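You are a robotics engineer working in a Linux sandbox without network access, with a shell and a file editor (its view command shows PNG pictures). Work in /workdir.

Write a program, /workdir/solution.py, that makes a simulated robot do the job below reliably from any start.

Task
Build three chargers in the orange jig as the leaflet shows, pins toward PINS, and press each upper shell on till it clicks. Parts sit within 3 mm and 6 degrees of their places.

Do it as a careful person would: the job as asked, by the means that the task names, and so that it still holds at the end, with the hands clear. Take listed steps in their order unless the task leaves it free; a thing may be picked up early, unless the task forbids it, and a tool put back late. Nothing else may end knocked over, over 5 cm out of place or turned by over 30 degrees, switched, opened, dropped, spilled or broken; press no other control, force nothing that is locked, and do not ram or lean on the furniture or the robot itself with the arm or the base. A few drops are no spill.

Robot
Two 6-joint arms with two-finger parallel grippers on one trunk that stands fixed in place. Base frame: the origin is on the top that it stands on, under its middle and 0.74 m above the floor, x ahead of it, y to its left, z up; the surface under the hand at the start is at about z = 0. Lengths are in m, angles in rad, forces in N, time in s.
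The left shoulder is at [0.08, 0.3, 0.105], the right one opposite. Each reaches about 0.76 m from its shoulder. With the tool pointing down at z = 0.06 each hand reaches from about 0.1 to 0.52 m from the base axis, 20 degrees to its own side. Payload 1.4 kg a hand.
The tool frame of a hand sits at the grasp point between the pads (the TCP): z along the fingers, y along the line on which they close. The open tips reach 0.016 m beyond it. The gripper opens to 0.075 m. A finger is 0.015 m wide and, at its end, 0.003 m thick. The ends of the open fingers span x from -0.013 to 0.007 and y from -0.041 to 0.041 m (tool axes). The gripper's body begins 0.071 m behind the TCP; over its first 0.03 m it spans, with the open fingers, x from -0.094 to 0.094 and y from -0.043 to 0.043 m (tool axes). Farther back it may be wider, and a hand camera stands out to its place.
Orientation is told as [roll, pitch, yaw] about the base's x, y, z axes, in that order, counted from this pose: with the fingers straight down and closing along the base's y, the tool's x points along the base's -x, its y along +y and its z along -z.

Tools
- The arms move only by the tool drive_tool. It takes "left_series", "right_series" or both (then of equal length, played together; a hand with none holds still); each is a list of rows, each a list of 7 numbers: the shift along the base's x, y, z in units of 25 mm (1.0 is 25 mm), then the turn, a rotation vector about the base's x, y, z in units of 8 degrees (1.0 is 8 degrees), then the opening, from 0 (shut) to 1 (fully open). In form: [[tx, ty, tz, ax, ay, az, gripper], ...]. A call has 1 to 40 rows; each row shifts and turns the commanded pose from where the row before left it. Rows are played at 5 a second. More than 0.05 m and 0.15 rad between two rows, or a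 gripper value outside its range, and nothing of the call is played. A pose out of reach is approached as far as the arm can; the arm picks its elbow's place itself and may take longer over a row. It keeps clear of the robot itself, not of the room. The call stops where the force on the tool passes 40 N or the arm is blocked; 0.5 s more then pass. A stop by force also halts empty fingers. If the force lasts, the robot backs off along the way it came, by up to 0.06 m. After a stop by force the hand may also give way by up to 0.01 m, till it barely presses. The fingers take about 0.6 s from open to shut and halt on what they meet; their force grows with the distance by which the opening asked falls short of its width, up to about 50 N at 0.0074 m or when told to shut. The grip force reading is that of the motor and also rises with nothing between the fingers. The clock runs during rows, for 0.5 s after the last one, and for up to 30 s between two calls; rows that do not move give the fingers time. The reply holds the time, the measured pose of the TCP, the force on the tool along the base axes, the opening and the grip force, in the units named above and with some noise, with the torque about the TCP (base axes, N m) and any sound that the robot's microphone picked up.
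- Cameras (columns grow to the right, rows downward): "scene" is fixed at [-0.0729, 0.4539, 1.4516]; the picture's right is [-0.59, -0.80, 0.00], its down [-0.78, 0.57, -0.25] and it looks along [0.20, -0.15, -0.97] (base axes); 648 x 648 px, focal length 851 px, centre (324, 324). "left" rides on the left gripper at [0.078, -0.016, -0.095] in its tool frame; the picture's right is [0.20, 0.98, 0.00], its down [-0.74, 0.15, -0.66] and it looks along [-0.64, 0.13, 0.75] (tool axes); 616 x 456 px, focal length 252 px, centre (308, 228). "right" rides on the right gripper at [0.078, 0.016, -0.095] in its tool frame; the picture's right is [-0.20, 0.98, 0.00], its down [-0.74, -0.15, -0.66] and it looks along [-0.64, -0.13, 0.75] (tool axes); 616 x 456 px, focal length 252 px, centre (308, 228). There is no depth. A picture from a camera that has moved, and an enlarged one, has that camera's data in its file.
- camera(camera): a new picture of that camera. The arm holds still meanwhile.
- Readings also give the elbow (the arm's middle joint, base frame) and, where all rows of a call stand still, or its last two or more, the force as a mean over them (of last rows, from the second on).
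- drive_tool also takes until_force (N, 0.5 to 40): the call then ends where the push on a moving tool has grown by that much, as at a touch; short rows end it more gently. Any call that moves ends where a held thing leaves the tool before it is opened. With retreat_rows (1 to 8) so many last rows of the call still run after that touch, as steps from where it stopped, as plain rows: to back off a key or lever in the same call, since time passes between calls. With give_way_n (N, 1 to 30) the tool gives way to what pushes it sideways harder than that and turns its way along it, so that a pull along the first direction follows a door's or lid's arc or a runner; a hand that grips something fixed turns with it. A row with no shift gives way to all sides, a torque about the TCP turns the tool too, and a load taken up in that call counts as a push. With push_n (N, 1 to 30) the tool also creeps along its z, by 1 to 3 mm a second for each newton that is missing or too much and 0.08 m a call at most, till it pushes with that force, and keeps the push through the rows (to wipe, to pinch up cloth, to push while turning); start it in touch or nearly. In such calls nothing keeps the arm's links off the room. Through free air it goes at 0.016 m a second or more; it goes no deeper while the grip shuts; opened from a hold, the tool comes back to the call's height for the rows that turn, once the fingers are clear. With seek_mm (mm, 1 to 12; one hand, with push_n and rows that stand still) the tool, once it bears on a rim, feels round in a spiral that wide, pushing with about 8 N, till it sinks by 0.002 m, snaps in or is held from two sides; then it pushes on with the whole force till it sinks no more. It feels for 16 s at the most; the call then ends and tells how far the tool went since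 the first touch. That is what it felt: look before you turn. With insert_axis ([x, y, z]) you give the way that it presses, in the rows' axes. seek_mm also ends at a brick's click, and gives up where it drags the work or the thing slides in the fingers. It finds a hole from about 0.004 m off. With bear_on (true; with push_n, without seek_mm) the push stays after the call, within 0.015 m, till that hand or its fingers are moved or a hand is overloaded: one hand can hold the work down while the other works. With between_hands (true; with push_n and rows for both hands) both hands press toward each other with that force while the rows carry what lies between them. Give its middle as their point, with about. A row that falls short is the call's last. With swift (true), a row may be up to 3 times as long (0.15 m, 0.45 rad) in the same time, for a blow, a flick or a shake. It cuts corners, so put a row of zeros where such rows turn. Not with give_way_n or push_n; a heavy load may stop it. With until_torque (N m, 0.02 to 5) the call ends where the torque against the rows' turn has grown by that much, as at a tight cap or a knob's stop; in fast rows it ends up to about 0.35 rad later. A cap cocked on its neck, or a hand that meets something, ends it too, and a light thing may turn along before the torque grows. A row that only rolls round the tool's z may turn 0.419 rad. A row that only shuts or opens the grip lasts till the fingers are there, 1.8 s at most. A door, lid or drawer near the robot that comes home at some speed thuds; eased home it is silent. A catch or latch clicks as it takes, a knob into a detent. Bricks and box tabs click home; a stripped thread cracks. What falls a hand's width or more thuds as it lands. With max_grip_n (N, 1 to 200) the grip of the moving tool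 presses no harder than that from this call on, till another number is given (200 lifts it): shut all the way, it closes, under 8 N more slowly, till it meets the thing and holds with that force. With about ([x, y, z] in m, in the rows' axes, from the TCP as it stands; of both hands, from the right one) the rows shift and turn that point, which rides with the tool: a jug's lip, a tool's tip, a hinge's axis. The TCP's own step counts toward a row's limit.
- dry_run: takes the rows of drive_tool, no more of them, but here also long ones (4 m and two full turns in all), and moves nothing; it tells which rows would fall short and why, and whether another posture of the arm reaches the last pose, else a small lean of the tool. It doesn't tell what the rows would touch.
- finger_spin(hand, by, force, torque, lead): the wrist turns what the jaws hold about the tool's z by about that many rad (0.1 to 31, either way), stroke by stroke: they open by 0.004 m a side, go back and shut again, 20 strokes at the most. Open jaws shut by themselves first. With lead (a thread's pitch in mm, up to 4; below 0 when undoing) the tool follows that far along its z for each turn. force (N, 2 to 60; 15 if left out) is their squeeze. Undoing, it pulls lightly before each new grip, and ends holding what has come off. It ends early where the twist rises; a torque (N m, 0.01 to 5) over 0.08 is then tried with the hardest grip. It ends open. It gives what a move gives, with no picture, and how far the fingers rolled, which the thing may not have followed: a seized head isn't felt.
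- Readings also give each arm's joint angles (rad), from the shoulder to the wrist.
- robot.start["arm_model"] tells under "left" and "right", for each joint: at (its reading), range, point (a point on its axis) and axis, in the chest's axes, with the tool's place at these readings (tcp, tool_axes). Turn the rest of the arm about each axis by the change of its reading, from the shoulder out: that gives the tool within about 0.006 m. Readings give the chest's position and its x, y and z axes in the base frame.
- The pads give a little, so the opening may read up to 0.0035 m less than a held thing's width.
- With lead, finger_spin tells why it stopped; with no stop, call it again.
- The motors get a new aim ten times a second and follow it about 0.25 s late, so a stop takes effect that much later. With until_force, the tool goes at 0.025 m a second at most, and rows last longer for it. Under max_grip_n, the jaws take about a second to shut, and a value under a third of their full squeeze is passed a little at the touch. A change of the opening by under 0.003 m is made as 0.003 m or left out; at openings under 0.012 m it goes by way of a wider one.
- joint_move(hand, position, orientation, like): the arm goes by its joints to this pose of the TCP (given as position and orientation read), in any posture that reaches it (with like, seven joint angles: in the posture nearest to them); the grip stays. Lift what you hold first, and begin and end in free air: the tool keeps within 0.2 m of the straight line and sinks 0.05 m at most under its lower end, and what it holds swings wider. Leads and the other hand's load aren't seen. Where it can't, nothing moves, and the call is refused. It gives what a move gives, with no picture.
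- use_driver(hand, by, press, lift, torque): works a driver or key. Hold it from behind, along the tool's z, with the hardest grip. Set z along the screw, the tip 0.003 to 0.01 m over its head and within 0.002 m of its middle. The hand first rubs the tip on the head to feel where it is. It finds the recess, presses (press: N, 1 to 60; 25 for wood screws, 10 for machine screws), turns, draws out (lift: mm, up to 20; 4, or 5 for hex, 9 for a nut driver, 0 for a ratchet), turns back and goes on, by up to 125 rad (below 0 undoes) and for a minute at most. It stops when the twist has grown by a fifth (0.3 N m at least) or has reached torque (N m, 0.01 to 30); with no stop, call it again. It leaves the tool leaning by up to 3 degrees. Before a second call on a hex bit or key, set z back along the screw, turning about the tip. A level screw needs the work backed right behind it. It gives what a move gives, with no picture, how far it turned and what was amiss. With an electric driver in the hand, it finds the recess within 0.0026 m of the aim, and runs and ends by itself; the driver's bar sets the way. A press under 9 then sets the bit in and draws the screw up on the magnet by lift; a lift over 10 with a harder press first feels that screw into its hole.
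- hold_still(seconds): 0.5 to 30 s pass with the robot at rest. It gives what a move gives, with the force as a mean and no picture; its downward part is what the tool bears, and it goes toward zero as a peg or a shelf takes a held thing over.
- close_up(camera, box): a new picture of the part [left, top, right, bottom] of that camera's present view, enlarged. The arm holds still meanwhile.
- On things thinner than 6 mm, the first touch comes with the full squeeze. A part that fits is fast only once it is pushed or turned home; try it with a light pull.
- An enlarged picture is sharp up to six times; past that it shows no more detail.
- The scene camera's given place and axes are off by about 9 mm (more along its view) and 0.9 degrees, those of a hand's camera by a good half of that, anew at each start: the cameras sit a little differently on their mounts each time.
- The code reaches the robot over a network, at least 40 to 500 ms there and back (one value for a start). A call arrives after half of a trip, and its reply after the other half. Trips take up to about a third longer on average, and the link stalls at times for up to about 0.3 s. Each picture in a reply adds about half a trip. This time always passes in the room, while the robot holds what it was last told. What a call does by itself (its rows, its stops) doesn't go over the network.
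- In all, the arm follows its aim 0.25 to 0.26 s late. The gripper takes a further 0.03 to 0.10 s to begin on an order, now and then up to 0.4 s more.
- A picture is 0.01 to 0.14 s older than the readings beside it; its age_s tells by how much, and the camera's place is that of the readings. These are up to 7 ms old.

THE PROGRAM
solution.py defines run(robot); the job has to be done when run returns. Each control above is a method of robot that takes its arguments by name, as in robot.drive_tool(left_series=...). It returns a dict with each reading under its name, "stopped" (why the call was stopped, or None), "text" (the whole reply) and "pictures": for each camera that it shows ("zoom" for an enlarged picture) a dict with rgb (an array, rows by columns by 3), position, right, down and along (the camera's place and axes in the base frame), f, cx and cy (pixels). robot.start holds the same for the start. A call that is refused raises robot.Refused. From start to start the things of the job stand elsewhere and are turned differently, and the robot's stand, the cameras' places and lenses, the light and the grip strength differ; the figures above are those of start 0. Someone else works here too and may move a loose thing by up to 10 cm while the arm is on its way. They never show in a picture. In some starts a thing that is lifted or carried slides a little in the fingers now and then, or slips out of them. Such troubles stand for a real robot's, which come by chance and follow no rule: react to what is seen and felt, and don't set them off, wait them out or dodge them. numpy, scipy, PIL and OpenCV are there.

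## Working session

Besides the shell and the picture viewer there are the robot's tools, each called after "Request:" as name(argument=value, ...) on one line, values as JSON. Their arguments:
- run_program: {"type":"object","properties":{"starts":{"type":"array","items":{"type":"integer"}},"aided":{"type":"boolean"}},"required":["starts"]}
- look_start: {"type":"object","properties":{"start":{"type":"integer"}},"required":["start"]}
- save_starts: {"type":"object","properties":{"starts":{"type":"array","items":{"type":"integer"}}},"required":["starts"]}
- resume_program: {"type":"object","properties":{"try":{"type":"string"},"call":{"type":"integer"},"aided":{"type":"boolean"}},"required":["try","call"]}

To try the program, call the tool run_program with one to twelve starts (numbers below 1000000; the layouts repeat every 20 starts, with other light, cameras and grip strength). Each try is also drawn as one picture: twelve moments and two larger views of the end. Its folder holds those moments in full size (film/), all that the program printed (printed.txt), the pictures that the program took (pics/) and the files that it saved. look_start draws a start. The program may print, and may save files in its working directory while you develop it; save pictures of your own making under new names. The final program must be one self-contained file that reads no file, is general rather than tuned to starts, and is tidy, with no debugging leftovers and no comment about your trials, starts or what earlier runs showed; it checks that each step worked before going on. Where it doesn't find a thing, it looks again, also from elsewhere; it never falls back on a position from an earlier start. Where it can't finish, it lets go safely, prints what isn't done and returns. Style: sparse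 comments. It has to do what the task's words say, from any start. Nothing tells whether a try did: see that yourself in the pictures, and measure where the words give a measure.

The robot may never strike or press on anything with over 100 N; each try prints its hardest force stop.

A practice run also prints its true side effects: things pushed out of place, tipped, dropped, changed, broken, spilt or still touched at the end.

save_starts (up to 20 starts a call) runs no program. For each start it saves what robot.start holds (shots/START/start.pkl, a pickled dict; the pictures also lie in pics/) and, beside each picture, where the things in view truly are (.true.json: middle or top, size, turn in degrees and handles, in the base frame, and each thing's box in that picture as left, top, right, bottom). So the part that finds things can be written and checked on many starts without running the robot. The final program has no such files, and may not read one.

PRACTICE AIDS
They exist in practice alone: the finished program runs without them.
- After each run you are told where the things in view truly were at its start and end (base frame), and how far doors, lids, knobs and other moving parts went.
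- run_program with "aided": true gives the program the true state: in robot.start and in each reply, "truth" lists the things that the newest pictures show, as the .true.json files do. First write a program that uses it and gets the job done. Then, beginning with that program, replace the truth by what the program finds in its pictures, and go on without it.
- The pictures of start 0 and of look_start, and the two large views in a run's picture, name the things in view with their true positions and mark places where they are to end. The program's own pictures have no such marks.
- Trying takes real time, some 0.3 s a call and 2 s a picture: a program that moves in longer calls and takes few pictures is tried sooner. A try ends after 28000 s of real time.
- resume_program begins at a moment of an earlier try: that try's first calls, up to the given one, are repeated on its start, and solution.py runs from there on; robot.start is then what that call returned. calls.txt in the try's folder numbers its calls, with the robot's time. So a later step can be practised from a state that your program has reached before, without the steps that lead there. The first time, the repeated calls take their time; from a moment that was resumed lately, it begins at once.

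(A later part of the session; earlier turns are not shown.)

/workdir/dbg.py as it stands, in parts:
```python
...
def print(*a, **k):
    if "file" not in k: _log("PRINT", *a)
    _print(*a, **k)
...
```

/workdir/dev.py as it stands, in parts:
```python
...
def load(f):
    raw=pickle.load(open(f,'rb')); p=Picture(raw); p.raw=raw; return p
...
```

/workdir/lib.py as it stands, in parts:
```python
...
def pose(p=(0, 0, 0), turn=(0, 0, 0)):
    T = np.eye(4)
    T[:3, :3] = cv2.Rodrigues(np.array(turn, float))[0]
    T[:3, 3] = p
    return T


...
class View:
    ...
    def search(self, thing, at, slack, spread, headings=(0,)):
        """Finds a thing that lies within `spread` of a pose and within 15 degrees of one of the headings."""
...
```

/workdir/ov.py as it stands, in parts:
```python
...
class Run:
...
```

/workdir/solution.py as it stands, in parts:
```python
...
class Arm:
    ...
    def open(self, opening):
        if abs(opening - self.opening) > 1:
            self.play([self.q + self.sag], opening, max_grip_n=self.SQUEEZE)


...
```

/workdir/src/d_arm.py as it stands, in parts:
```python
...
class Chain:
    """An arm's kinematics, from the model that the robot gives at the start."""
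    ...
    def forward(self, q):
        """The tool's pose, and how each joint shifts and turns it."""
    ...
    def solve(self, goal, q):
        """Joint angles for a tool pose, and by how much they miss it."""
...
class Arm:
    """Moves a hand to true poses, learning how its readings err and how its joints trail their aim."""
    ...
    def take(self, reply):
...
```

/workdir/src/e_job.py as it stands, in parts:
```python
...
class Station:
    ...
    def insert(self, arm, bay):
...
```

```bash
cd /workdir; cat > tmp/fric.py <<'E'
import sys; sys.path.insert(0,'.')
from ov import *
def series(d,name):
    r=Run(d); st=r.rec['start']
    class Rb: start=st
    a=Arm(Rb,name); T=a.chain.forward(a.aim)[0]; aim=a.aim.copy(); out=[]
    for n,(c,kw,rep) in enumerate(r.rec['calls'],1):
        if c!='drive_tool' or name+'_series' not in kw: continue
        if 'push_n' in kw or rep['stopped']: break
        q0=a.q.copy(); aims=[aim.copy()]
        for row in kw[name+'_series']:
            T=T.copy(); T[:3,3]+=25*np.array(row[:3]); T[:3,:3]=pose(turn=np.radians(8*np.array(row[3:6])))[:3,:3]@T[:3,:3]
            aim=a.chain.solve(T,aim)[0]; aims.append(aim.copy())
        a.take(rep)
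        out.append(dict(n=n,q0=q0,q=a.q.copy(),aims=np.array(aims),raw=np.array(rep[name+'_joint angles'])[Chain.JOINTS],F=rep[name+'_force'],p=a.read[:3,3].copy(),w=a.width,t=rep['time_s']))
    return a,out
if __name__=='__main__':
    a,out=series(sys.argv[1],sys.argv[2])
    for o in out:
        if int(sys.argv[3])<=o['n']<=int(sys.argv[4]):
            f=lambda v:' '.join(f'{1e3*x:6.1f}' for x in v)
            print(o['n'],len(o['aims'])-2,'daim',f(o['aims'][-1]-o['aims'][0]),'| dq',f(o['q']-o['q0']),'| trail',f(o['aims'][-1]-o['q']),'| raw-q',f(o['raw']-o['q']))
E
python tmp/fric.py 019_start31 left 513 566
```

```text
513 32 daim -1120.1 -345.6  245.5  109.7    8.8 -934.0 | dq -1111.8 -344.1  239.5  114.0   12.2 -927.0 | trail  -11.9   -6.0   -2.9   10.6   -4.5  -10.9 | raw-q   -1.0   -1.1    0.9   -1.1    0.1   -1.4
515 4 daim   -8.8   13.9   28.2  -40.9    7.8   -3.6 | dq  -13.7    2.9   36.3  -45.1   -0.2   -6.7 | trail   -7.0    4.9  -11.0   14.8    3.5   -7.8 | raw-q   -0.3   -0.1   -0.3    0.1    0.3   -0.8
517 1 daim    3.0   15.9    0.5  -13.1   -4.6   -3.9 | dq    2.5   14.0    1.2  -11.3    1.5    0.5 | trail   -6.4    6.9  -11.8   13.1   -2.5  -12.2 | raw-q   -0.8   -2.0    0.5   -0.6   -1.1    0.8
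518 8 daim   -4.1   10.0   47.3  -59.3   -2.7    2.3 | dq   -1.1    0.3   29.9  -36.2   -0.7   -1.0 | trail   -9.5   16.5    5.6  -10.0   -4.5   -8.9 | raw-q   -1.7   -0.4    0.5    0.6   -0.4   -0.2
520 9 daim   -3.9 -146.3   31.0   -8.0   -9.4   -7.9 | dq   -5.2 -121.3   50.0  -36.3   -8.3   -8.3 | trail   -8.2   -8.4  -13.3   18.3   -5.5   -8.6 | raw-q    0.5   -0.0    0.5    0.9    0.9    0.1
522 1 daim    9.5   12.1   13.3  -19.4    0.0   -0.4 | dq    3.8    0.6   10.3  -18.1    1.4    0.9 | trail   -2.4    3.1  -10.4   17.1   -6.8   -9.9 | raw-q   -0.3   -0.7    1.2    1.1   -2.4   -0.9
523 1 daim   -2.2   -7.0   -1.6    1.9    5.2    4.8 | dq   -2.6   -0.5    0.0    0.7   -2.3   -1.5 | trail   -2.0   -3.4  -12.0   18.2    0.6   -3.6 | raw-q    1.3   -1.1    1.2    0.4   -0.1    0.7
524 1 daim   -2.6   -0.5    0.0    0.4   -2.3   -1.5 | dq    0.4   -0.0    0.0   -0.0    0.1    0.4 | trail   -4.9   -3.8  -12.0   18.6   -1.8   -5.5 | raw-q    0.9   -1.1    1.1    0.4   -0.2    0.3
525 1 daim    0.4   -0.0    0.0    0.3    0.1    0.4 | dq   -1.2    0.4    0.5   -0.8   -0.2   -1.1 | trail   -3.4   -4.2  -12.4   19.7   -1.4   -4.0 | raw-q    0.1   -0.5    0.6    1.2    0.0    1.4
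526 1 daim   -1.2   -8.5    0.5    0.6   -0.2   -1.1 | dq   -0.3    1.1   -1.1    2.0    0.2   -0.4 | trail   -4.2  -13.9  -10.8   18.4   -1.8   -4.7 | raw-q    0.4   -1.6    1.7   -0.8   -0.1    1.8
527 1 daim   -0.3    8.6   -1.1   -6.4    0.1    6.8 | dq    2.2    0.0   -0.0   -0.2    1.5    7.1 | trail   -6.8   -5.3  -11.9   12.2   -3.2   -5.0 | raw-q    0.2   -1.6    1.8   -0.6   -1.6   -0.3
528 1 daim    2.2    0.1   -0.1   -0.2    1.5   -8.8 | dq   -1.1   -1.5    1.1   -4.5   -0.9   -5.9 | trail   -3.4   -3.7  -13.1   16.5   -0.8   -7.9 | raw-q    1.3   -0.1    0.7    1.0    1.2    0.6
530 1 daim    3.6   -1.5    1.1    5.9   -0.8    2.2 | dq    2.6    0.7    2.1    1.1    0.8    1.5 | trail   -2.5   -5.9  -14.1   21.3   -2.5   -7.2 | raw-q   -0.3   -1.8    1.5   -0.2   -1.6   -0.9
531 1 daim   -2.4    0.7    2.1   -9.3    0.8   -3.2 | dq   -0.3    0.6   -0.1   -0.4   -0.5   -2.2 | trail   -4.6   -5.8  -11.9   12.4   -1.2   -8.2 | raw-q   -1.0   -1.3    1.6   -1.8   -1.1   -0.6
532 1 daim   -0.3  -10.9   -0.1    8.3   -0.5    2.7 | dq    1.2   -2.6   -0.9    1.2    2.0    1.2 | trail   -6.1  -14.1  -11.1   19.5   -3.7   -6.7 | raw-q   -1.2   -1.8    2.5   -1.0   -1.1    0.2
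533 1 daim    1.2    7.9   -0.9    0.6    2.0    1.2 | dq   -2.6    1.0    1.9   -0.7   -1.9   -0.6 | trail   -2.3   -7.2  -13.8   20.8    0.2   -4.9 | raw-q    0.4   -2.8    2.6   -0.3    0.8   -1.2
534 1 daim   -2.6    1.1    1.8   -8.8   -1.9    4.2 | dq    0.5    0.7    0.6   -1.2   -0.3   -1.5 | trail   -5.4   -6.8  -12.6   13.3   -1.4    0.8 | raw-q    0.9   -1.5    2.0   -1.0    1.1    0.3
535 1 daim    0.5   -8.9    0.7   -1.3   -0.3    0.4 | dq   -2.1   -1.3    1.0   -5.8    0.4    5.0 | trail   -2.8  -14.4  -12.9   17.8   -2.1   -3.7 | raw-q   -0.0   -2.2    1.1    0.7    0.7    0.3
537 1 daim   -2.1   -6.2    1.0    7.0    0.4   -1.6 | dq   -0.7   -7.6    0.9    2.7    0.4   -0.6 | trail   -4.2  -12.9  -12.8   22.1   -2.1   -4.7 | raw-q   -1.3    0.4    0.2    2.1    0.3   -1.1
538 1 daim    4.3    6.2    0.9   -0.5    0.4   -0.6 | dq    4.3    2.1   -1.6    2.6   -0.6    0.2 | trail   -4.2   -8.8  -10.4   19.0   -1.1   -5.6 | raw-q   -0.6   -1.6    1.7   -2.5    0.9    0.7
539 1 daim   -6.8    2.1   -1.6   -7.0   -0.6    0.2 | dq   -2.3   -0.8    1.2   -2.6    1.7   -0.3 | trail   -8.8   -5.9  -13.1   14.6   -3.4   -5.1 | raw-q   -1.3   -0.9    0.5    0.1    1.2   -1.1
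540 1 daim    3.0   -0.8    1.2    7.2    1.7   -0.3 | dq   -0.8    0.4    0.3    2.3   -0.4    1.1 | trail   -4.9   -7.1  -12.3   19.5   -1.3   -6.4 | raw-q   -0.5   -1.3    0.2    1.8   -0.4   -2.1
542 1 daim   -0.8   25.9    0.3  -17.2   -0.4    1.1 | dq    0.6   11.9    3.7   -6.7    1.1    0.4 | trail   -6.3    6.9  -15.7    9.0   -2.8   -5.7 | raw-q   -1.1   -1.2   -0.5    1.5    0.5   -0.5
543 8 daim   -2.7   12.8   46.3  -59.0   -5.9   -6.3 | dq   -1.8    5.5   24.0  -33.2   -3.2   -3.7 | trail   -7.2   14.2    6.6  -16.8   -5.4   -8.4 | raw-q    0.7    0.3    0.4    1.7   -0.2    0.1
545 9 daim   -8.5 -152.4   31.7   -5.7  -14.2   -8.7 | dq   -7.8 -125.4   47.1  -36.3  -11.3   -6.7 | trail   -7.9  -12.9   -8.8   13.8   -8.4  -10.4 | raw-q   -0.4   -1.3    0.3    1.0   -0.9   -2.2
547 2 daim    5.9   19.6    9.9  -19.9    1.4    9.2 | dq    3.7    3.5   12.3  -18.7   -1.8    1.7 | trail   -5.7    3.2  -11.2   12.6   -5.2   -2.9 | raw-q   -0.1   -1.9    2.0   -1.4   -1.1   -0.9
548 1 daim   -6.7   -8.9   -0.8    8.0    3.6   -2.7 | dq   -5.1   -0.5    0.8   -0.4    1.0   -0.1 | trail   -7.4   -5.1  -12.8   21.0   -2.5   -5.5 | raw-q   -1.1   -1.4   -0.8    1.1   -0.1   -0.9
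549 1 daim    5.9   -0.5    0.8   -9.0    1.0   -0.1 | dq    4.4   -0.0    0.3   -2.4    0.9    0.5 | trail   -5.9   -5.6  -12.3   14.4   -2.5   -6.0 | raw-q    0.5   -1.3    0.8   -0.5    1.0    0.7
550 1 daim   -0.9   -0.0    0.3    8.2    0.9   -5.4 | dq   -1.5    1.3   -1.3    2.0    0.4    0.4 | trail   -5.2   -6.9  -10.7   20.6   -2.0  -11.8 | raw-q    0.0   -2.6    2.1   -0.5    0.6    0.3
551 1 daim   -1.5    1.3   -1.3    1.5    0.4    5.3 | dq   -0.7   -2.0    1.5    0.4   -0.2   -0.7 | trail   -6.0   -3.7  -13.5   21.7   -1.3   -5.8 | raw-q    0.7   -0.6    2.6   -1.0    0.8    0.9
553 1 daim    3.5   21.5    1.5   -9.7   -0.2   -0.7 | dq    3.0   15.5    3.7   -5.4    2.3    1.4 | trail   -5.6    2.3  -15.7   17.4   -3.8   -7.9 | raw-q   -0.3   -2.1   -0.1   -0.6   -1.4   -0.4
554 7 daim   -5.2   10.2   52.5  -74.5   -5.5   -5.5 | dq   -8.3   -0.9   31.4  -47.8   -6.5   -6.2 | trail   -2.4   13.5    5.4   -9.3   -2.9   -7.2 | raw-q    1.0   -1.2    0.5    0.2   -1.0    0.8
556 5 daim    2.9  -31.9  -82.4  119.0    8.8    6.1 | dq    2.3  -10.2  -54.7   90.6    3.9    1.2 | trail   -1.8   -8.2  -22.3   19.1    2.0   -2.3 | raw-q   -0.3   -1.0    1.2    1.6    1.1   -0.4
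558 2 daim    1.6   15.0   24.6  -33.9   -9.2    0.9 | dq    1.3    4.6   12.8  -27.3   -1.4   -0.3 | trail   -1.5    2.2  -10.5   12.4   -5.8   -1.1 | raw-q    0.4   -0.6    0.4   -1.1    0.6    1.9
559 1 daim    1.2   -7.5   -1.5    9.5    4.1   -4.8 | dq    1.0   -2.4    0.6    2.6    2.1    0.0 | trail   -1.3   -2.9  -12.5   19.4   -3.8   -5.9 | raw-q   -0.7   -0.2   -0.2    2.3   -1.6   -2.1
560 1 daim    2.1   -2.4    0.5   -7.4    2.1    7.2 | dq    7.3   -0.2    0.6   -3.8    3.0    4.2 | trail   -6.5   -5.1  -12.6   15.8   -4.7   -2.9 | raw-q    1.0   -0.0   -0.8    0.1    0.5    0.7
561 1 daim   -3.6   -0.2    0.6    6.6    3.0   -3.2 | dq   -5.4    1.2    0.7    1.2   -0.1   -1.4 | trail   -4.8   -6.5  -12.7   21.3   -1.6   -4.7 | raw-q   -0.6   -1.2    0.5    0.9   -1.5   -0.9
562 1 daim    4.8    1.2    0.7   -9.3   -0.1    4.8 | dq    3.9    2.1   -0.2   -1.0    0.4    0.8 | trail   -3.9   -7.4  -11.8   13.0   -2.1   -0.7 | raw-q    0.5   -1.3    0.7   -0.1    0.1   -0.7
563 1 daim   -1.5   -9.0   -0.2    9.2    0.4   -4.8 | dq   -0.3   -2.7   -2.3    4.9    0.9   -0.3 | trail   -5.1  -13.7   -9.7   17.3   -2.6   -5.2 | raw-q   -1.2   -2.5    3.0   -3.0   -0.8   -0.4
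565 1 daim   -0.3   33.1   -2.3   -5.6    0.9   -0.3 | dq   -2.3   16.4    4.5   -5.7   -1.0    0.1 | trail   -3.1    3.0  -16.5   17.4   -0.7   -5.6 | raw-q    0.1   -1.0    1.5   -0.3   -1.8   -0.5
566 7 daim   -5.6    6.4   55.4  -77.1   -9.5   -5.5 | dq   -2.2    1.4   42.5  -58.8   -2.4   -1.5 | trail   -6.6    7.9   -3.6   -0.9   -7.7   -9.6 | raw-q   -1.7   -1.4    0.9    0.5   -0.3   -2.0
```

```bash
cd /workdir; ls -la old tmp | head -80; for f in p9.py x1.py; do echo "--- $f"; head -60 $f; done; ls runs | cut -d_ -f1 | uniq -c
```

```text
old:
total 32
drwxr-xr-x 3 agent agent  4096 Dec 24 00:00 .
drwxr-xr-x 9 agent agent  4096 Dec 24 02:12 ..
-rw-r--r-- 1 agent agent  1706 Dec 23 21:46 kin.py
drwxr-xr-x 2 agent agent  4096 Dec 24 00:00 src_013
-rw-r--r-- 1 agent agent 12577 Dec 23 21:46 vis.py

tmp:
total 504308
drwxr-xr-x 2 agent agent      4096 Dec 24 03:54 .
drwxr-xr-x 9 agent agent      4096 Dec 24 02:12 ..
-rw-r--r-- 1 agent agent    746607 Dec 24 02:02 a.png
-rw-r--r-- 1 agent agent   1928124 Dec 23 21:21 b.png
-rw-r--r-- 1 agent agent  25320901 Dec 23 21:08 bo.pkl
-rw-r--r-- 1 agent agent   2299357 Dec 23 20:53 c.png
-rw-r--r-- 1 agent agent  94764314 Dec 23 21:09 fi.pkl
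-rw-r--r-- 1 agent agent 247811290 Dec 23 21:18 fi2.pkl
-rw-r--r-- 1 agent agent      1236 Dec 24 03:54 fric.py
-rw-r--r-- 1 agent agent    225570 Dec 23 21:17 id.pkl
-rw-r--r-- 1 agent agent       881 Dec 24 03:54 ins.py
-rw-r--r-- 1 agent agent      1583 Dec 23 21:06 jig.pkl
-rw-r--r-- 1 agent agent     49505 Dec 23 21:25 layouts.pkl
-rw-r--r-- 1 agent agent   3085402 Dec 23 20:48 leaf.png
-rw-r--r-- 1 agent agent  75963951 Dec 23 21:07 lo.pkl
-rw-r--r-- 1 agent agent   2018720 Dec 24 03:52 ov.png
-rw-r--r-- 1 agent agent     56301 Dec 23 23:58 s1.txt
-rw-r--r-- 1 agent agent     29787 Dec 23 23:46 s2.txt
-rw-r--r-- 1 agent agent       894 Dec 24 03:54 sag.py
-rw-r--r-- 1 agent agent   3635370 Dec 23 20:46 sc0.png
-rw-r--r-- 1 agent agent   3408282 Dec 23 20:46 sc1.png
-rw-r--r-- 1 agent agent   2970704 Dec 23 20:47 sc2.png
-rw-r--r-- 1 agent agent   1370510 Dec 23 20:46 sc3.png
-rw-r--r-- 1 agent agent       727 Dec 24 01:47 seat.py
-rw-r--r-- 1 agent agent      1529 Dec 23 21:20 sh.py
-rw-r--r-- 1 agent agent      1740 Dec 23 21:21 sh2.py
-rw-r--r-- 1 agent agent  50645034 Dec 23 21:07 small.pkl
-rw-r--r-- 1 agent agent       835 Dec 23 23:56 sum.py
--- p9.py

import pickle,time
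from PIL import Image
FLIP=pose(turn=(0,np.pi,0))
def tool(p,yaw,lean=0): return flat(*p,yaw)@pose(turn=(0,-lean,0))@FLIP
class A:
    def __init__(s,robot,h):
        s.robot,s.h=robot,h; st=robot.start; s.ch=Chain(st['arm_model'][h],frame(np.array(st['chest position'])*1000,st['chest axes'])); s.q=s.ch.rest; s.take(st); s.aim=s.read; s.qa=s.q; s.g=1
    def take(s,r):
        s.r=r; s.read=pose(np.array(r[s.h+'_position'])*1000,Rot.from_euler('xyz',r[s.h+'_orientation']).as_rotvec())@FLIP
        s.q=s.ch.solve(s.read,np.array(r[s.h+'_joint angles'])[s.ch.JOINTS])[0]
    def play(s,qs):
        rows=[]
        for q in qs:
            T=s.ch.forward(q); d=shift_between(s.aim,T); rows.append([*map(float,d[:3]/25),*map(float,np.degrees(d[3:])/8),s.g]); s.aim=T
        s.qa=q; s.take(s.robot.drive_tool(**{s.h+'_series':rows}))
    def go(s,T):
        q,m=s.ch.solve(T,s.q); d=shift_between(s.aim,T); n=int(max(np.abs(q-s.qa).max()/.06,np.linalg.norm(d[:3])/25))+2
        s.play([s.qa+(q-s.qa)*t for t in np.linspace(0,1,min(n,38))[1:]]+[q]); return m
    def pic(s,name):
        p=dict(s.robot.camera(camera=s.h)['pictures'][s.h]); p['reading']={k:v for k,v in s.r.items() if k not in('pictures','text')}; p['hand']=s.h
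        pickle.dump(p,open(name+'.pkl','wb')); Image.fromarray(p['rgb']).save(name+'.png')
def run(robot):
    t0=time.time(); L,R=A(robot,'left'),A(robot,'right'); rng=np.random.default_rng(1)
    pickle.dump(robot.start,open('start.pkl','wb'))
    def at(a,az,r,z,lean): b=a.ch.points[0]; return tool((b[0]+r*np.cos(az),b[1]+r*np.sin(az),z),az,lean)
    for a in (L,R): a.go(pose((0,0,60))@a.aim)
    for a,azs in ((R,(.7,0)),(L,(.75,.1,-.55))):
        for az in azs: a.go(at(a,az,290,170,-.3)); a.pic(f'v_{a.h}_{az}')
        if a is R: a.go(at(a,-.3,250,170,0))
    L.go(tool((300,150,75),0)); data=[]; b=np.array([0,-.002,0,0,0,0])
    F=np.array([5,11,10,7,9,8])*1e-3
    for i in range(150):
        j=[0,1,2,3,4,2,3,1,2,3][i%10]; q0=L.q.copy(); 
        if i==0: home=q0.copy()
        d=1 if q0[j]<home[j] else -1
        e=d*F[j]*rng.uniform(.4,2.6); mode=i//10%3
        q=q0+b; q[j]+=e; qa=L.qa.copy()
        if mode==0: L.play([q])
        elif mode==1: L.play([qa+(q-qa)*t for t in (.25,.5,.75,1)])
        else: L.play([q,q0+b])
        data.append(dict(j=j,e=e,mode=mode,q0=q0,qa=qa,cmd=q,q=L.q.copy(),f=L.r['left_force'],T=L.read))
    pickle.dump(data,open('data.pkl','wb')); print(time.strftime('%X',time.gmtime(t0)),time.time()-t0)
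--- x1.py
def _build(self):
    for arm in self.arms: self.park(arm)
    arm = self.arms[0]
    self.use(arm).travel(self.lookout(arm, arm.base[0] + 400, arm.base[1])); arm.calibrate()
    self.use(None); self.find_jig()
    parts = self.stock(BOARD, 3)
    part = min(parts, key=lambda p: apart(p.at, pose(arm.base)))
    grip = hold(BOARD, 0, 0); tips = flat(0, 0, FINGERTIP)
    for h in (16.5, 15, 13.5, 12, 11, 10, 8, 6):
        arm.open(34)
        arm.travel(raised(part.at @ grip, 22)) if h > 16 else arm.go(raised(part.at @ grip, 22))
        self.sight_loose(arm, part)
        g = raised(part.at @ grip, h - 9.5)
        arm.go(g, 5); arm.settle(g, tips, (0.6, 0.6, 2.5, 30, 30, 35), tries=4)
        arm.open(0)
        print(h, (inv(part.at) @ arm.tool() @ tips)[:3, 3], arm.width)
        self.look(arm, corners(part))
    arm.open(34)
Station.build = _build
      1 002
      1 003
      1 004
      1 005
      1 006
      1 007
      1 008
      3 009
      3 010
      4 011
      2 012
      6 013
      6 014
      2 015
      1 016
      1 017
      1 018
     12 019
```

```bash
cd /workdir; for r in 015_start47 016_start47 017_start47 018_start47; do echo "== $r"; wc -l runs/$r/solution.py; head -3 runs/$r/calls.txt | cut -c1-150; done; cat x2.py; echo ----; cat runs/017_start47/solution.py | tail -30; python - <<'E'
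import pickle,numpy as np
np.set_printoptions(precision=3,suppress=True)
r=pickle.load(open('runs/019_start31/rec.pkl','rb'))
print(r['start'].keys()); m=r['start']['arm_model']['left']
for k,v in m.items(): print(k,np.array(v).tolist())
E
```

```text
== 015_start47
1205 runs/015_start47/solution.py
1 1.1 s drive_tool
2 1.2 s close_up
3 5.4 s drive_tool
== 016_start47
12 runs/016_start47/solution.py
1 1.1 s drive_tool
2 1.2 s close_up
3 5.4 s drive_tool
== 017_start47
12 runs/017_start47/solution.py
1 1.1 s drive_tool
2 1.2 s close_up
3 5.4 s drive_tool
== 018_start47
9 runs/018_start47/solution.py
1 1.1 s drive_tool
2 1.2 s close_up
3 5.4 s drive_tool
def _build(self):
    for arm in self.arms: self.calibrate(arm)
    self.find_jig()
    self.bays[2] = {k: Thing(k.shape, flat(0, 0, -500), k) for k in STEPS}
    self.fill(LOWER); self.fill(UPPER); self.use(None)
Station.build = _build
----
def show(rep):
    print(rep.get("left_position"), rep.get("left_force"), [l for l in rep["text"].split("\n") if "heard" in l],
          [(t["name"], t["centre"], t["foot_top_z"], t["tilt"]) for t in rep.get("truth", []) if "upper" in t["name"] and t["centre"][1] > 0])
def run(robot):
    show(robot.start)
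    d = lambda *rows, **k: robot.drive_tool(left_series=[list(r) for r in rows], **k)
    show(robot.camera(camera="left"))
    for dx in (-1.4, 2.8):
        show(d([0, 0, 0.6, 0, 0, 0, 0], [dx / 2, 0, 0, 0, 0, 0, 0], [dx / 2, 0, 0, 0, 0, 0, 0], [0] * 7, [0] * 7, [0] * 7, [0, 0, -0.6, 0, 0, 0, 0]))
        for f in (10, 30): show(d(*[[0] * 7] * 14, push_n=f))
        show(d(*[[0, 0, 0.5, 0, 0, 0, 0]] * 6))
        show(robot.camera(camera="left"))
dict_keys(['stopped', 'text', 'time_s', 'left_position', 'left_orientation', 'left_force', 'left_torque', 'left_width', 'left_gripper_force', 'left_joint angles', 'left_elbow', 'right_position', 'right_orientation', 'right_force', 'right_torque', 'right_width', 'right_gripper_force', 'right_joint angles', 'right_elbow', 'chest position', 'chest axes', 'pictures', 'arm_model'])
at [0.00716, 0.4386, 0.0, 1.3727, 1.34198, 1.56486, 0.00942]
range [[-2.58309, 3.01942], [-1.53589, 2.05949], [0.0, 0.0], [0.03491, 3.05433], [-1.53589, 1.53589], [0.03491, 3.10669], [-2.05949, 2.05949]]
point [[0.06, 0.3, -0.0409], [0.08, 0.2998, 0.0], [0.08, 0.2998, 0.0], [0.1921, 0.299, 0.2391], [0.4443, 0.2972, 0.239], [0.483, 0.297, 0.1645], [0.4431, 0.2971, 0.1297]]
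axis [[0.0, 0.0, -1.0], [0.0071, 1.0, 0.0], [0.0, 0.0, 0.0], [0.0071, 1.0, 0.0], [0.0071, 1.0, 0.0], [0.9999, -0.0071, -0.0117], [0.0117, 0.0059, 0.9999]]
slides [False, False, False, False, False, False, False]
tcp [0.3975, 0.2962, -0.0008]
tool_axes [[-0.9999, -0.0023, 0.0117], [-0.0023, 1.0, -0.0059], [-0.0117, -0.0059, -0.9999]]
```

```bash
cd /workdir; grep -E "TEXT|PRINT" runs/019_*/log.txt | grep -v "snap" | sed 's/runs.019_start//; s/.log.txt//' | awk '{$3=""; print}' | cut -c1-190; echo; grep -E "TEXT" runs/01[0-4]_*/log.txt | grep -v snap | sed 's/runs.//; s/.log.txt//' | cut -c1-200 | head
```

```text
21: 371  PRINT the heat shield isn't where it was; trying again
21: 521  PRINT the heat shield isn't seated; trying again
21: 560  PRINT Not done: not every heat shield is in its place
23: 159  PRINT the fingers didn't get down beside the board; trying again
23: 285  PRINT the pin block isn't where it was; trying again
23: 411  PRINT the heat shield isn't where it was; trying again
23: 447  PRINT the heat shield isn't seated; trying again
23: 468  PRINT the heat shield isn't where it was; trying again
23: 572  PRINT the heat shield doesn't show in the fingers; trying again
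23: 574  PRINT Not done: the heat shield doesn't show in the fingers
24: 141  PRINT the board isn't where it was; trying again
24: 641  PRINT the port block won't go into its seat; trying again
24: 884  PRINT the upper shell won't go into its seat; trying again
24:1073 2188  the upper shell won't go into its seat; trying again
24:1074 2192  ["left hand out of reach, approached as far as the arm can: row 18 (row 18: the arm would meet the robot's body; short by 0.006 m and 0.0 rad)"] None
24:1074 2192  Not done: the left arm was stopped (out of reach)
25: 489  PRINT the heat shield isn't seated; trying again
25: 528  PRINT Not done: not every heat shield is in its place
29: 523  PRINT the upper shell won't go into its seat; trying again
29: 595  PRINT the upper shell won't go into its seat; trying again
31: 253  PRINT the pin block isn't where it was; trying again
32: 482  PRINT the heat shield isn't seated; trying again
32: 741  PRINT the heat shield won't go into its seat; trying again
32: 742  TEXT ['the right forearm leant on something, up to 8 N'] None
32: 744  TEXT ['the right forearm leant on something, up to 11 N'] None
32: 745  TEXT ['the right forearm leant on something, up to 6 N'] None
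32:1005 2574  the heat shield won't go into its seat; trying again
32:1114 2838  the heat shield doesn't show in the fingers; trying again
32:1115 2853  ['the right forearm leant on something, up to 17 N'] None
32:1208 3111  the heat shield doesn't show in the fingers; trying again
32:1233 3178  the heat shield doesn't show in the fingers; trying again
32:1243 3207  the heat shield isn't where it was; trying again
32:1319 3438  the heat shield doesn't show in the fingers; trying again
32:1324 3457  Not done: not every heat shield is in its place
34: 168  PRINT the board isn't seated; trying again
34: 437  PRINT the board won't go into its seat; trying again
34: 438  TEXT ['stopped in row 14 (left hand): the held thing left the tool; the commanded pose is now the measured one'] stopped in row 14 (left hand): the held thing left the tool; the com
34: 438  PRINT Not done: the left arm was stopped (stopped in row 14 (left hand): the held thing left the tool; the commanded pose is now the measured one)
36: 423  PRINT the heat shield isn't seated; trying again
36: 641  PRINT Not done: not every heat shield is in its place
38: 216  PRINT the pin block isn't where it was; trying again
38: 430  PRINT the heat shield isn't seated; trying again
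38: 689  PRINT the heat shield won't go into its seat; trying again
38: 949  PRINT the heat shield won't go into its seat; trying again
38:1211 3010  the heat shield won't go into its seat; trying again
38:1448 3612  the heat shield won't go into its seat; trying again
38:1671 4124  the heat shield won't go into its seat; trying again
38:1895 4573  the heat shield won't go into its seat; trying again
38:2119 5042  the heat shield won't go into its seat; trying again
38:2124 5055  Not done: not every heat shield is in its place
39: 45  PRINT the jig isn't where it was; trying again
39: 62  PRINT the jig isn't where it was; trying again
39: 77  PRINT the jig isn't where it was; trying again
39: 87  PRINT the lower shell isn't where it was; trying again
39: 99  PRINT the jig isn't where it was; trying again
39: 114  PRINT the jig isn't where it was; trying again
39: 137  PRINT the jig isn't where it was; trying again
39: 152  PRINT the jig isn't where it was; trying again
39: 162  PRINT the lower shell isn't where it was; trying again
39: 163  PRINT Not done: not every lower shell is in its place

013_start27:  40     98   TEXT ['stopped in row 7 (left hand): the held thing left the tool; the commanded pose is now the measured one'] stopped in row 7 (left hand): the held thing left the tool; th
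013_start45:  88    208   TEXT ['right hand out of reach, approached as far as the arm can: row 1 (row 1: joint 6 at its end (1 is at the shoulder); short by 0.004 m and 0.14 rad)'] None
013_start45:  92    212   TEXT ["right hand out of reach, approached as far as the arm can: row 2 (row 2: the arm would meet the robot's body; short by 0.004 m and 0.14 rad)"] None
013_start45:  93    214   TEXT ["right hand out of reach, approached as far as the arm can: row 1 (row 1: the arm would meet the robot's body; short by 0.007 m and 0.105 rad)"] None
013_start45:  94    215   TEXT ["right hand out of reach, approached as far as the arm can: row 1 (row 1: the arm would meet the robot's body; short by 0.005 m and 0.0 rad)"] None
013_start45:  95    219   TEXT ['left hand out of reach, approached as far as the arm can: row 22 (row 22: the arm would meet the other arm; short by 0.013 m and 0.052 rad)'] None
013_start45: 100    230   TEXT ["right hand out of reach, approached as far as the arm can: row 2 (row 2: the arm would meet the robot's body; short by 0.042 m and 0.035 rad)"] None
013_start45: 103    233   TEXT ["right hand out of reach, approached as far as the arm can: row 1 (row 1: the arm would meet the robot's body; short by 0.016 m and 0.14 rad)"] None
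013_start45: 104    234   TEXT ["right hand out of reach, approached as far as the arm can: row 2 (row 2: the arm would meet the robot's body; short by 0.015 m and 0.017 rad)"] None
013_start45: 110    250   TEXT ["right hand out of reach, approached as far as the arm can: row 1 (row 1: the arm would meet the robot's body; short by 0.035 m and 0.035 rad)"] None
```

```bash
cd /workdir; grep -E "left the tool" runs/01*/log.txt | sed 's/runs.//; s/.log.txt//' | cut -c1-90; python - <<'E'
import re,glob,numpy as np
for f in sorted(glob.glob('runs/01[349]_*/log.txt')):
    L=open(f).read().split('\n'); k=0; out=[]
    for i,l in enumerate(L):
        if ' PICK ' in l: k+=1
        if ' INSERT ' in l or 'SET_DOWN' in l:
            for m in L[i+1:i+9]:
                g=re.search(r'(best|fit) #(\d+) (lower|board|pin|port|heat|upper).* (\d\.\d\d)/\d+ at .* d (.*)',m)
                if g:
                    d=np.array(g[5].split(),float)
                    if float(g[4])<0.6 or abs(d[:3]).max()>1.0 or abs(d[3:]).max()>30: out.append(f'pick{k} #{g[2]} {g[3]} {g[4]} {g[5]}')
                    break
    print(f[5:16],k,out)
E
```

```text
013_start27:  40     98   TEXT ['stopped in row 7 (left hand): the held thing left the too
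013_start27:  40     98 PRINT the arm was stopped: stopped in row 7 (left hand): the held 
013_start27:  43    103 PRINT Not done: the arm was stopped: stopped in row 7 (left hand):
014_start32:  40    115   TEXT ['stopped in row 20 (left hand): the held thing left the to
014_start32:  40    115 PRINT the left arm was stopped (stopped in row 20 (left hand): the
015_start29:  40    102   TEXT ['stopped in row 5 (left hand): the held thing left the too
015_start29:  40    102 PRINT the left arm was stopped (stopped in row 5 (left hand): the 
019_start34: 438   1191   TEXT ['stopped in row 14 (left hand): the held thing left the to
019_start34: 438   1191 PRINT Not done: the left arm was stopped (stopped in row 14 (left 
013_start27 1 ['pick1 #32 lower 0.79 -0.1 -0.3 -5.9 -17 -41 1']
013_start28 6 ['pick6 #138 board 0.57 -0.3 0.1 0.6 2 -8 -4']
013_start29 7 ['pick4 #102 board 0.54 -1.5 -0.2 0.8 -9 9 -3', 'pick5 #218 board 0.69 -1.7 -0.3 1.7 -8 -4 -4', 'pick6 #319 board 0.58 -1.4 -0.4 1.1 -18 27 5']
013_start30 12 ['pick4 #89 board 0.53 -2.0 -0.2 2.3 -10 36 8', 'pick5 #146 board 0.68 -0.2 0.1 1.2 -1 -5 -0', 'pick6 #176 board 0.65 -0.9 0.1 1.4 4 -16 -7', 'pick10 #298 pin 0.71 -2.0 0.1 0.3 -5 19 6', 'pick12 #407 pin 0.00 0.0 0.0 0.0 0 0 0']
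013_start45 4 []
013_start46 4 ['pick1 #34 lower 0.83 -1.6 -0.0 0.1 -3 1 1']
014_start27 15 ['pick5 #382 board 0.47 1.3 0.3 0.1 -1 7 -7', 'pick7 #619 board 1.00 0.0 -0.1 0.5 -4 -32 5', 'pick9 #1066 board 0.93 -0.3 -0.6 -1.1 -16 -5 21']
014_start28 26 ['pick5 #136 board 0.92 -1.6 -0.7 1.8 -5 6 3', 'pick17 #484 heat 0.00 0.0 0.0 0.0 0 0 0', 'pick18 #503 heat 0.00 0.0 0.0 0.0 0 0 0', 'pick19 #523 heat 0.00 0.0 0.0 0.0 0 0 0', 'pick20 #542 heat 0.00 0.0 0.0 0.0 0 0 0', 'pick21 #561 heat 0.00 0.0 0.0 0.0 0 0 0', 'pick22 #580 heat 0.00 0.0 0.0 0.0 0 0 0', 'pick23 #599 heat 0.00 0.0 0.0 0.0 0 0 0', 'pick24 #620 heat 0.00 0.0 0.0 0.0 0 0 0', 'pick25 #640 heat 0.00 0.0 0.0 0.0 0 0 0', 'pick26 #661 heat 0.00 0.0 0.0 0.0 0 0 0']
014_start29 18 ['pick1 #43 lower 0.79 -0.0 -0.0 -3.8 -1 -16 -0', 'pick2 #67 lower 0.82 -0.0 -0.1 -3.8 -5 -33 1', 'pick4 #106 board 0.93 -1.4 -0.5 1.7 -4 -3 3', 'pick6 #227 board 0.91 -1.3 -0.4 1.5 -4 1 -1', 'pick9 #362 pin 0.00 0.0 0.0 0.0 0 0 0', 'pick10 #383 pin 0.00 0.0 0.0 0.0 0 0 0', 'pick10 #385 pin 0.45 0.6 0.3 -2.0 -3 5 3', 'pick11 #403 pin 0.00 0.0 0.0 0.0 0 0 0', 'pick12 #424 pin 0.00 0.0 0.0 0.0 0 0 0', 'pick13 #444 pin 0.00 0.0 0.0 0.0 0 0 0', 'pick13 #446 pin 0.85 -0.0 0.3 -2.4 0 -19 1', 'pick14 #466 pin 0.00 0.0 0.0 0.0 0 0 0', 'pick15 #485 pin 0.00 0.0 0.0 0.0 0 0 0', 'pick16 #507 pin 0.00 0.0 0.0 0.0 0 0 0', 'pick17 #527 pin 0.00 0.0 0.0 0.0 0 0 0', 'pick18 #548 pin 0.00 0.0 0.0 0.0 0 0 0']
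014_start32 4 ['pick1 #43 port 1.00 -3.3 -2.0 3.9 15 -5 382']
014_start45 16 ['pick11 #1302 board 1.00 1.5 0.1 -2.5 -4 -10 -3', 'pick12 #1360 board 0.63 -1.0 -0.5 -1.4 -10 38 7', 'pick14 #1878 board 0.83 -1.2 -0.3 1.7 -4 2 7', 'pick15 #2141 board 0.81 -1.7 -0.3 1.9 0 5 3']
014_start46 8 ['pick4 #104 board 0.92 -1.4 -0.2 1.7 2 1 -1', 'pick5 #388 board 0.48 0.1 -0.4 0.4 -7 4 -4', 'pick7 #498 board 0.85 -1.1 -0.3 1.2 -5 3 4', 'pick7 #703 board 0.31 0.2 1.2 -1.1 1 -2 -10']
019_start20 22 ['pick5 #132 board 0.54 0.7 -0.1 -1.4 10 -32 -11', 'pick15 #391 heat 0.06 -0.6 -0.4 -0.6 2 -1 2']
019_start21 21 ['pick6 #152 board 0.82 1.3 0.2 -0.6 3 6 3', 'pick11 #285 port 0.88 1.1 0.3 -1.1 7 4 -1', 'pick14 #354 port 0.47 -0.5 -0.0 -1.1 7 23 -3', 'pick20 #491 heat 0.41 0.8 -0.1 -2.2 0 -12 -3', 'pick21 #506 heat 0.59 -0.0 0.0 0.5 -3 -7 2']
019_start23 22 ['pick7 #176 board 0.95 -1.3 -0.3 1.4 -5 7 2', 'pick13 #313 port 0.91 0.9 0.3 -1.1 8 0 -1', 'pick14 #333 port 0.75 0.9 0.3 -1.2 1 2 -0', 'pick19 #424 heat 0.55 -0.0 0.1 -0.1 -1 11 1', 'pick22 #574 heat 0.10 0.3 0.3 -0.4 -1 -0 -0']
019_start24 24 ['pick7 #221 board 0.69 -0.2 -0.1 -2.4 -3 39 -7', 'pick13 #486 port 0.89 0.8 0.3 -1.1 10 3 -1', 'pick16 #685 heat 0.59 0.1 -0.1 -0.2 -1 1 -3', 'pick21 #901 upper 0.89 0.2 0.0 -3.2 3 -20 -1', 'pick23 #987 upper 0.95 0.6 -0.0 -2.5 1 -48 2', 'pick24 #1003 upper 0.82 0.4 0.0 -3.3 -0 -30 3']
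019_start25 17 ['pick7 #184 board 0.47 -0.0 -0.2 -0.9 -5 11 -3', 'pick11 #271 pin 0.83 -1.2 0.2 0.8 -3 4 2', 'pick13 #328 port 0.86 0.9 0.3 -1.3 5 -0 2', 'pick15 #388 heat 0.61 0.6 -0.1 -2.7 -1 -4 0', 'pick16 #432 heat 0.65 0.4 0.0 -2.9 -0 -1 -1']
019_start29 23 ['pick17 #422 heat 0.49 -0.2 -0.1 0.1 0 11 -4', 'pick18 #525 upper 0.91 0.2 0.1 -3.2 5 -21 -1']
019_start31 21 ['pick7 #187 pin 0.58 0.8 0.3 -1.0 1 -15 0']
019_start32 25 ['pick3 #85 lower 0.86 0.0 -0.1 -2.1 -6 -21 1', 'pick5 #122 board 0.90 -1.3 -0.4 1.4 -3 6 3', 'pick9 #201 board 0.55 0.5 0.1 -1.5 -4 -2 -0', 'pick12 #287 pin 0.80 0.1 0.1 -2.3 4 -10 -5', 'pick19 #743 heat 0.96 0.4 0.2 0.8 -1 -37 12', 'pick21 #1065 heat 0.57 0.0 0.0 -0.5 2 13 -4', 'pick21 #1116 heat 0.46 -1.1 0.1 -0.2 -1 -6 14', 'pick22 #1174 heat 0.52 -0.1 0.1 -0.1 -0 16 -2', 'pick22 #1210 heat 0.03 -0.0 0.2 -0.2 -0 -1 -1', 'pick23 #1225 heat 0.54 -0.1 -0.2 -0.4 -1 13 -1', 'pick23 #1235 heat 0.95 0.0 0.1 -0.5 -1 -36 2', 'pick25 #1287 heat 0.54 0.4 -0.1 -0.3 1 9 -3', 'pick25 #1321 heat 0.82 0.0 0.2 -1.2 1 13 -2']
019_start34 6 []
019_start36 17 ['pick4 #101 board 0.83 -1.3 -0.5 1.7 -6 7 0', 'pick6 #173 board 0.53 1.0 -0.3 -1.5 -2 -18 -8', 'pick8 #237 pin 0.20 -0.3 -0.2 -3.1 -1 9 -6', 'pick9 #267 pin 0.37 0.1 0.0 -1.8 -1 21 -2', 'pick15 #473 heat 0.59 0.3 0.0 -0.2 -3 8 3']
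019_start38 22 ['pick4 #111 board 0.93 -1.6 -0.6 2.0 -6 -0 -1', 'pick5 #148 board 0.56 0.5 -0.1 -1.7 -2 5 -1', 'pick16 #486 heat 0.56 0.2 -0.1 -0.5 -1 9 -3', 'pick17 #746 heat 0.58 0.0 -0.1 0.0 -2 -1 4', 'pick19 #1450 heat 0.97 0.3 0.1 0.2 -1 -36 11', 'pick20 #1468 heat 0.57 0.1 -0.1 -0.2 -2 -1 3', 'pick22 #1916 heat 0.48 0.5 0.0 -2.9 1 12 2']
019_start39 9 ['pick6 #116 lower 0.45 0.2 0.1 0.6 8 -19 0', 'pick6 #116 lower 0.45 0.2 0.1 0.6 8 -19 0', 'pick8 #154 lower 0.66 -0.2 -0.2 1.3 15 -10 -11', 'pick8 #154 lower 0.66 -0.2 -0.2 1.3 15 -10 -11']
```

```bash
cd /workdir; for r in 013_start27 014_start32 015_start29; do echo "== $r"; awk '/PICK/{p=1} p' runs/$r/log.txt | awk '$1<=41' | awk '{$2=""; print}' | sed 's/| dq.*F / F/' | cut -c1-140 | tail -14; done; grep -c . runs/015_start47/log.txt
```

```text
== 013_start27
32  fit #32 jig 0.90/313 at [312.11 57.74 12.56] d 0.2 -2.3 0.6 -9 1 -0
32  fit #32 lower shell 0.79/177 at [311.53 62.25 35.8 ] d -0.1 -0.3 -5.9 -17 -41 1
32  bay 1 lower shell off -0.6 2.2 23.8 -13 -40 -1 grip 0.0 -0.1 -5.5 -17 41 1
33  l move3 111111 at [312.2 60.5 54.9] miss -0.3 -0.7 0.4 -4 4 -4  F[-2.5, 3.3, -0.9] w 45.1
34  l move0 000010 at [311.4 60.3 54.8] miss 0.3 -0.4 0.1 -3 1 2  F[-2.0, 2.4, -1.0] w 45.1
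35  l move0 000001 at [311.2 59.8 54.9] miss 0.2 0.3 -0.1 0 2 -3  F[-0.9, 1.5, -1.1] w 45.1
36  l move0 000001 at [311.3 59.6 54.9] miss -0.0 0.4 0.0 -0 0 0  F[-1.1, 1.2, -0.1] w 45.1
37  l move0 000010 at [311.8 60.1 54.8] miss -0.2 -0.2 0.1 -1 0 -1  F[-2.7, 2.3, -1.1] w 45.1
38  fit #38 jig 0.90/341 at [312.12 60.74 12.42] d 0.1 0.7 0.4 0 4 1
38  fit #38 lower shell 0.75/328 at [311.87 59.46 29.77] d 0.1 0.1 -0.3 5 -2 -3
38  bay 1 lower shell off -0.1 -0.5 17.8 11 -11 1 grip 0.0 -0.1 -5.7 -12 43 -2
39  l move0 010011 at [311. 59.1 51.4] miss 0.4 0.6 -0.4 1 -1 -4  F[-1.6, 1.7, 0.1] w 45.1
40  TEXT ['stopped in row 7 (left hand): the held thing left the tool; the commanded pose is now the measured one'] stopped in row 7 (left h
40  PRINT the arm was stopped: stopped in row 7 (left hand): the held thing left the tool; the commanded pose is now the measured one; tryin
== 014_start32
36  best #36 lower shell 0.97/260 at [259.77 258.84 2.31] d -3.0 0.0 -1.7 -1 8 -11
36  fit #36 lower shell 0.87/266 at [259.78 258.91 2.18] d -2.9 0.1 -1.8 12 -19 3134
36  unlike #36 lower shell 0.14 yaw 0.32
36  unlike #36 lower shell 0.18 yaw -2.82
36  unlike #36 lower shell 0.14 yaw 0.32
37  l move7 111111 at [261.5 260. 21.9] miss -0.3 -0.2 0.1 -1 -2 -4  F[-0.1, 0.5, 0.4] w 62.6
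38  l open 0 -> 45.6 17.0
39  fit #39 lower shell 0.84/324 at [261.25 260.36 3.37] d 0.2 0.0 -0.5 2 4 -1
39  INSERT left 0
40  TEXT ['stopped in row 20 (left hand): the held thing left the tool; the commanded pose is now the measured one'] stopped in row 20 (left
40  PRINT the left arm was stopped (stopped in row 20 (left hand): the held thing left the tool; the commanded pose is now the measured one)
40  RECOVER lower shell[261.25 260.36 3.37]
41  l open 56.3 -> 56.3 0.0
41  STOCK lower shell
== 015_start29
34  unlike #34 lower shell 0.14 yaw -0.18
34  unlike #34 lower shell 0.18 yaw 2.97
34  unlike #34 lower shell 0.14 yaw -0.18
35  l move7 111111 at [260. 302.4 21.1] miss 0.6 0.5 0.9 1 -6 -3  F[0.8, -0.2, 1.0] w 61.9
36  l move0 110001 at [260.9 303.5 22.7] miss -0.4 -0.6 -0.7 0 4 4  F[2.1, 0.5, 0.3] w 61.9
37  l move0 110001 at [261.6 302.7 22.2] miss -1.1 0.2 -0.2 2 7 4  F[0.4, 0.8, 0.9] w 61.9
38  l open 0 -> 45.6 17.0
39  fit #39 lower shell 0.84/332 at [260.78 302.79 3.85] d 0.3 -0.0 -0.1 1 4 5
39  INSERT left 1
40  TEXT ['stopped in row 5 (left hand): the held thing left the tool; the commanded pose is now the measured one'] stopped in row 5 (left h
40  PRINT the left arm was stopped (stopped in row 5 (left hand): the held thing left the tool; the commanded pose is now the measured one);
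40  RECOVER lower shell[259.65 303.39 50.33]
41  l open 56.3 -> 56.7 0.1
41  STOCK lower shell
518
```

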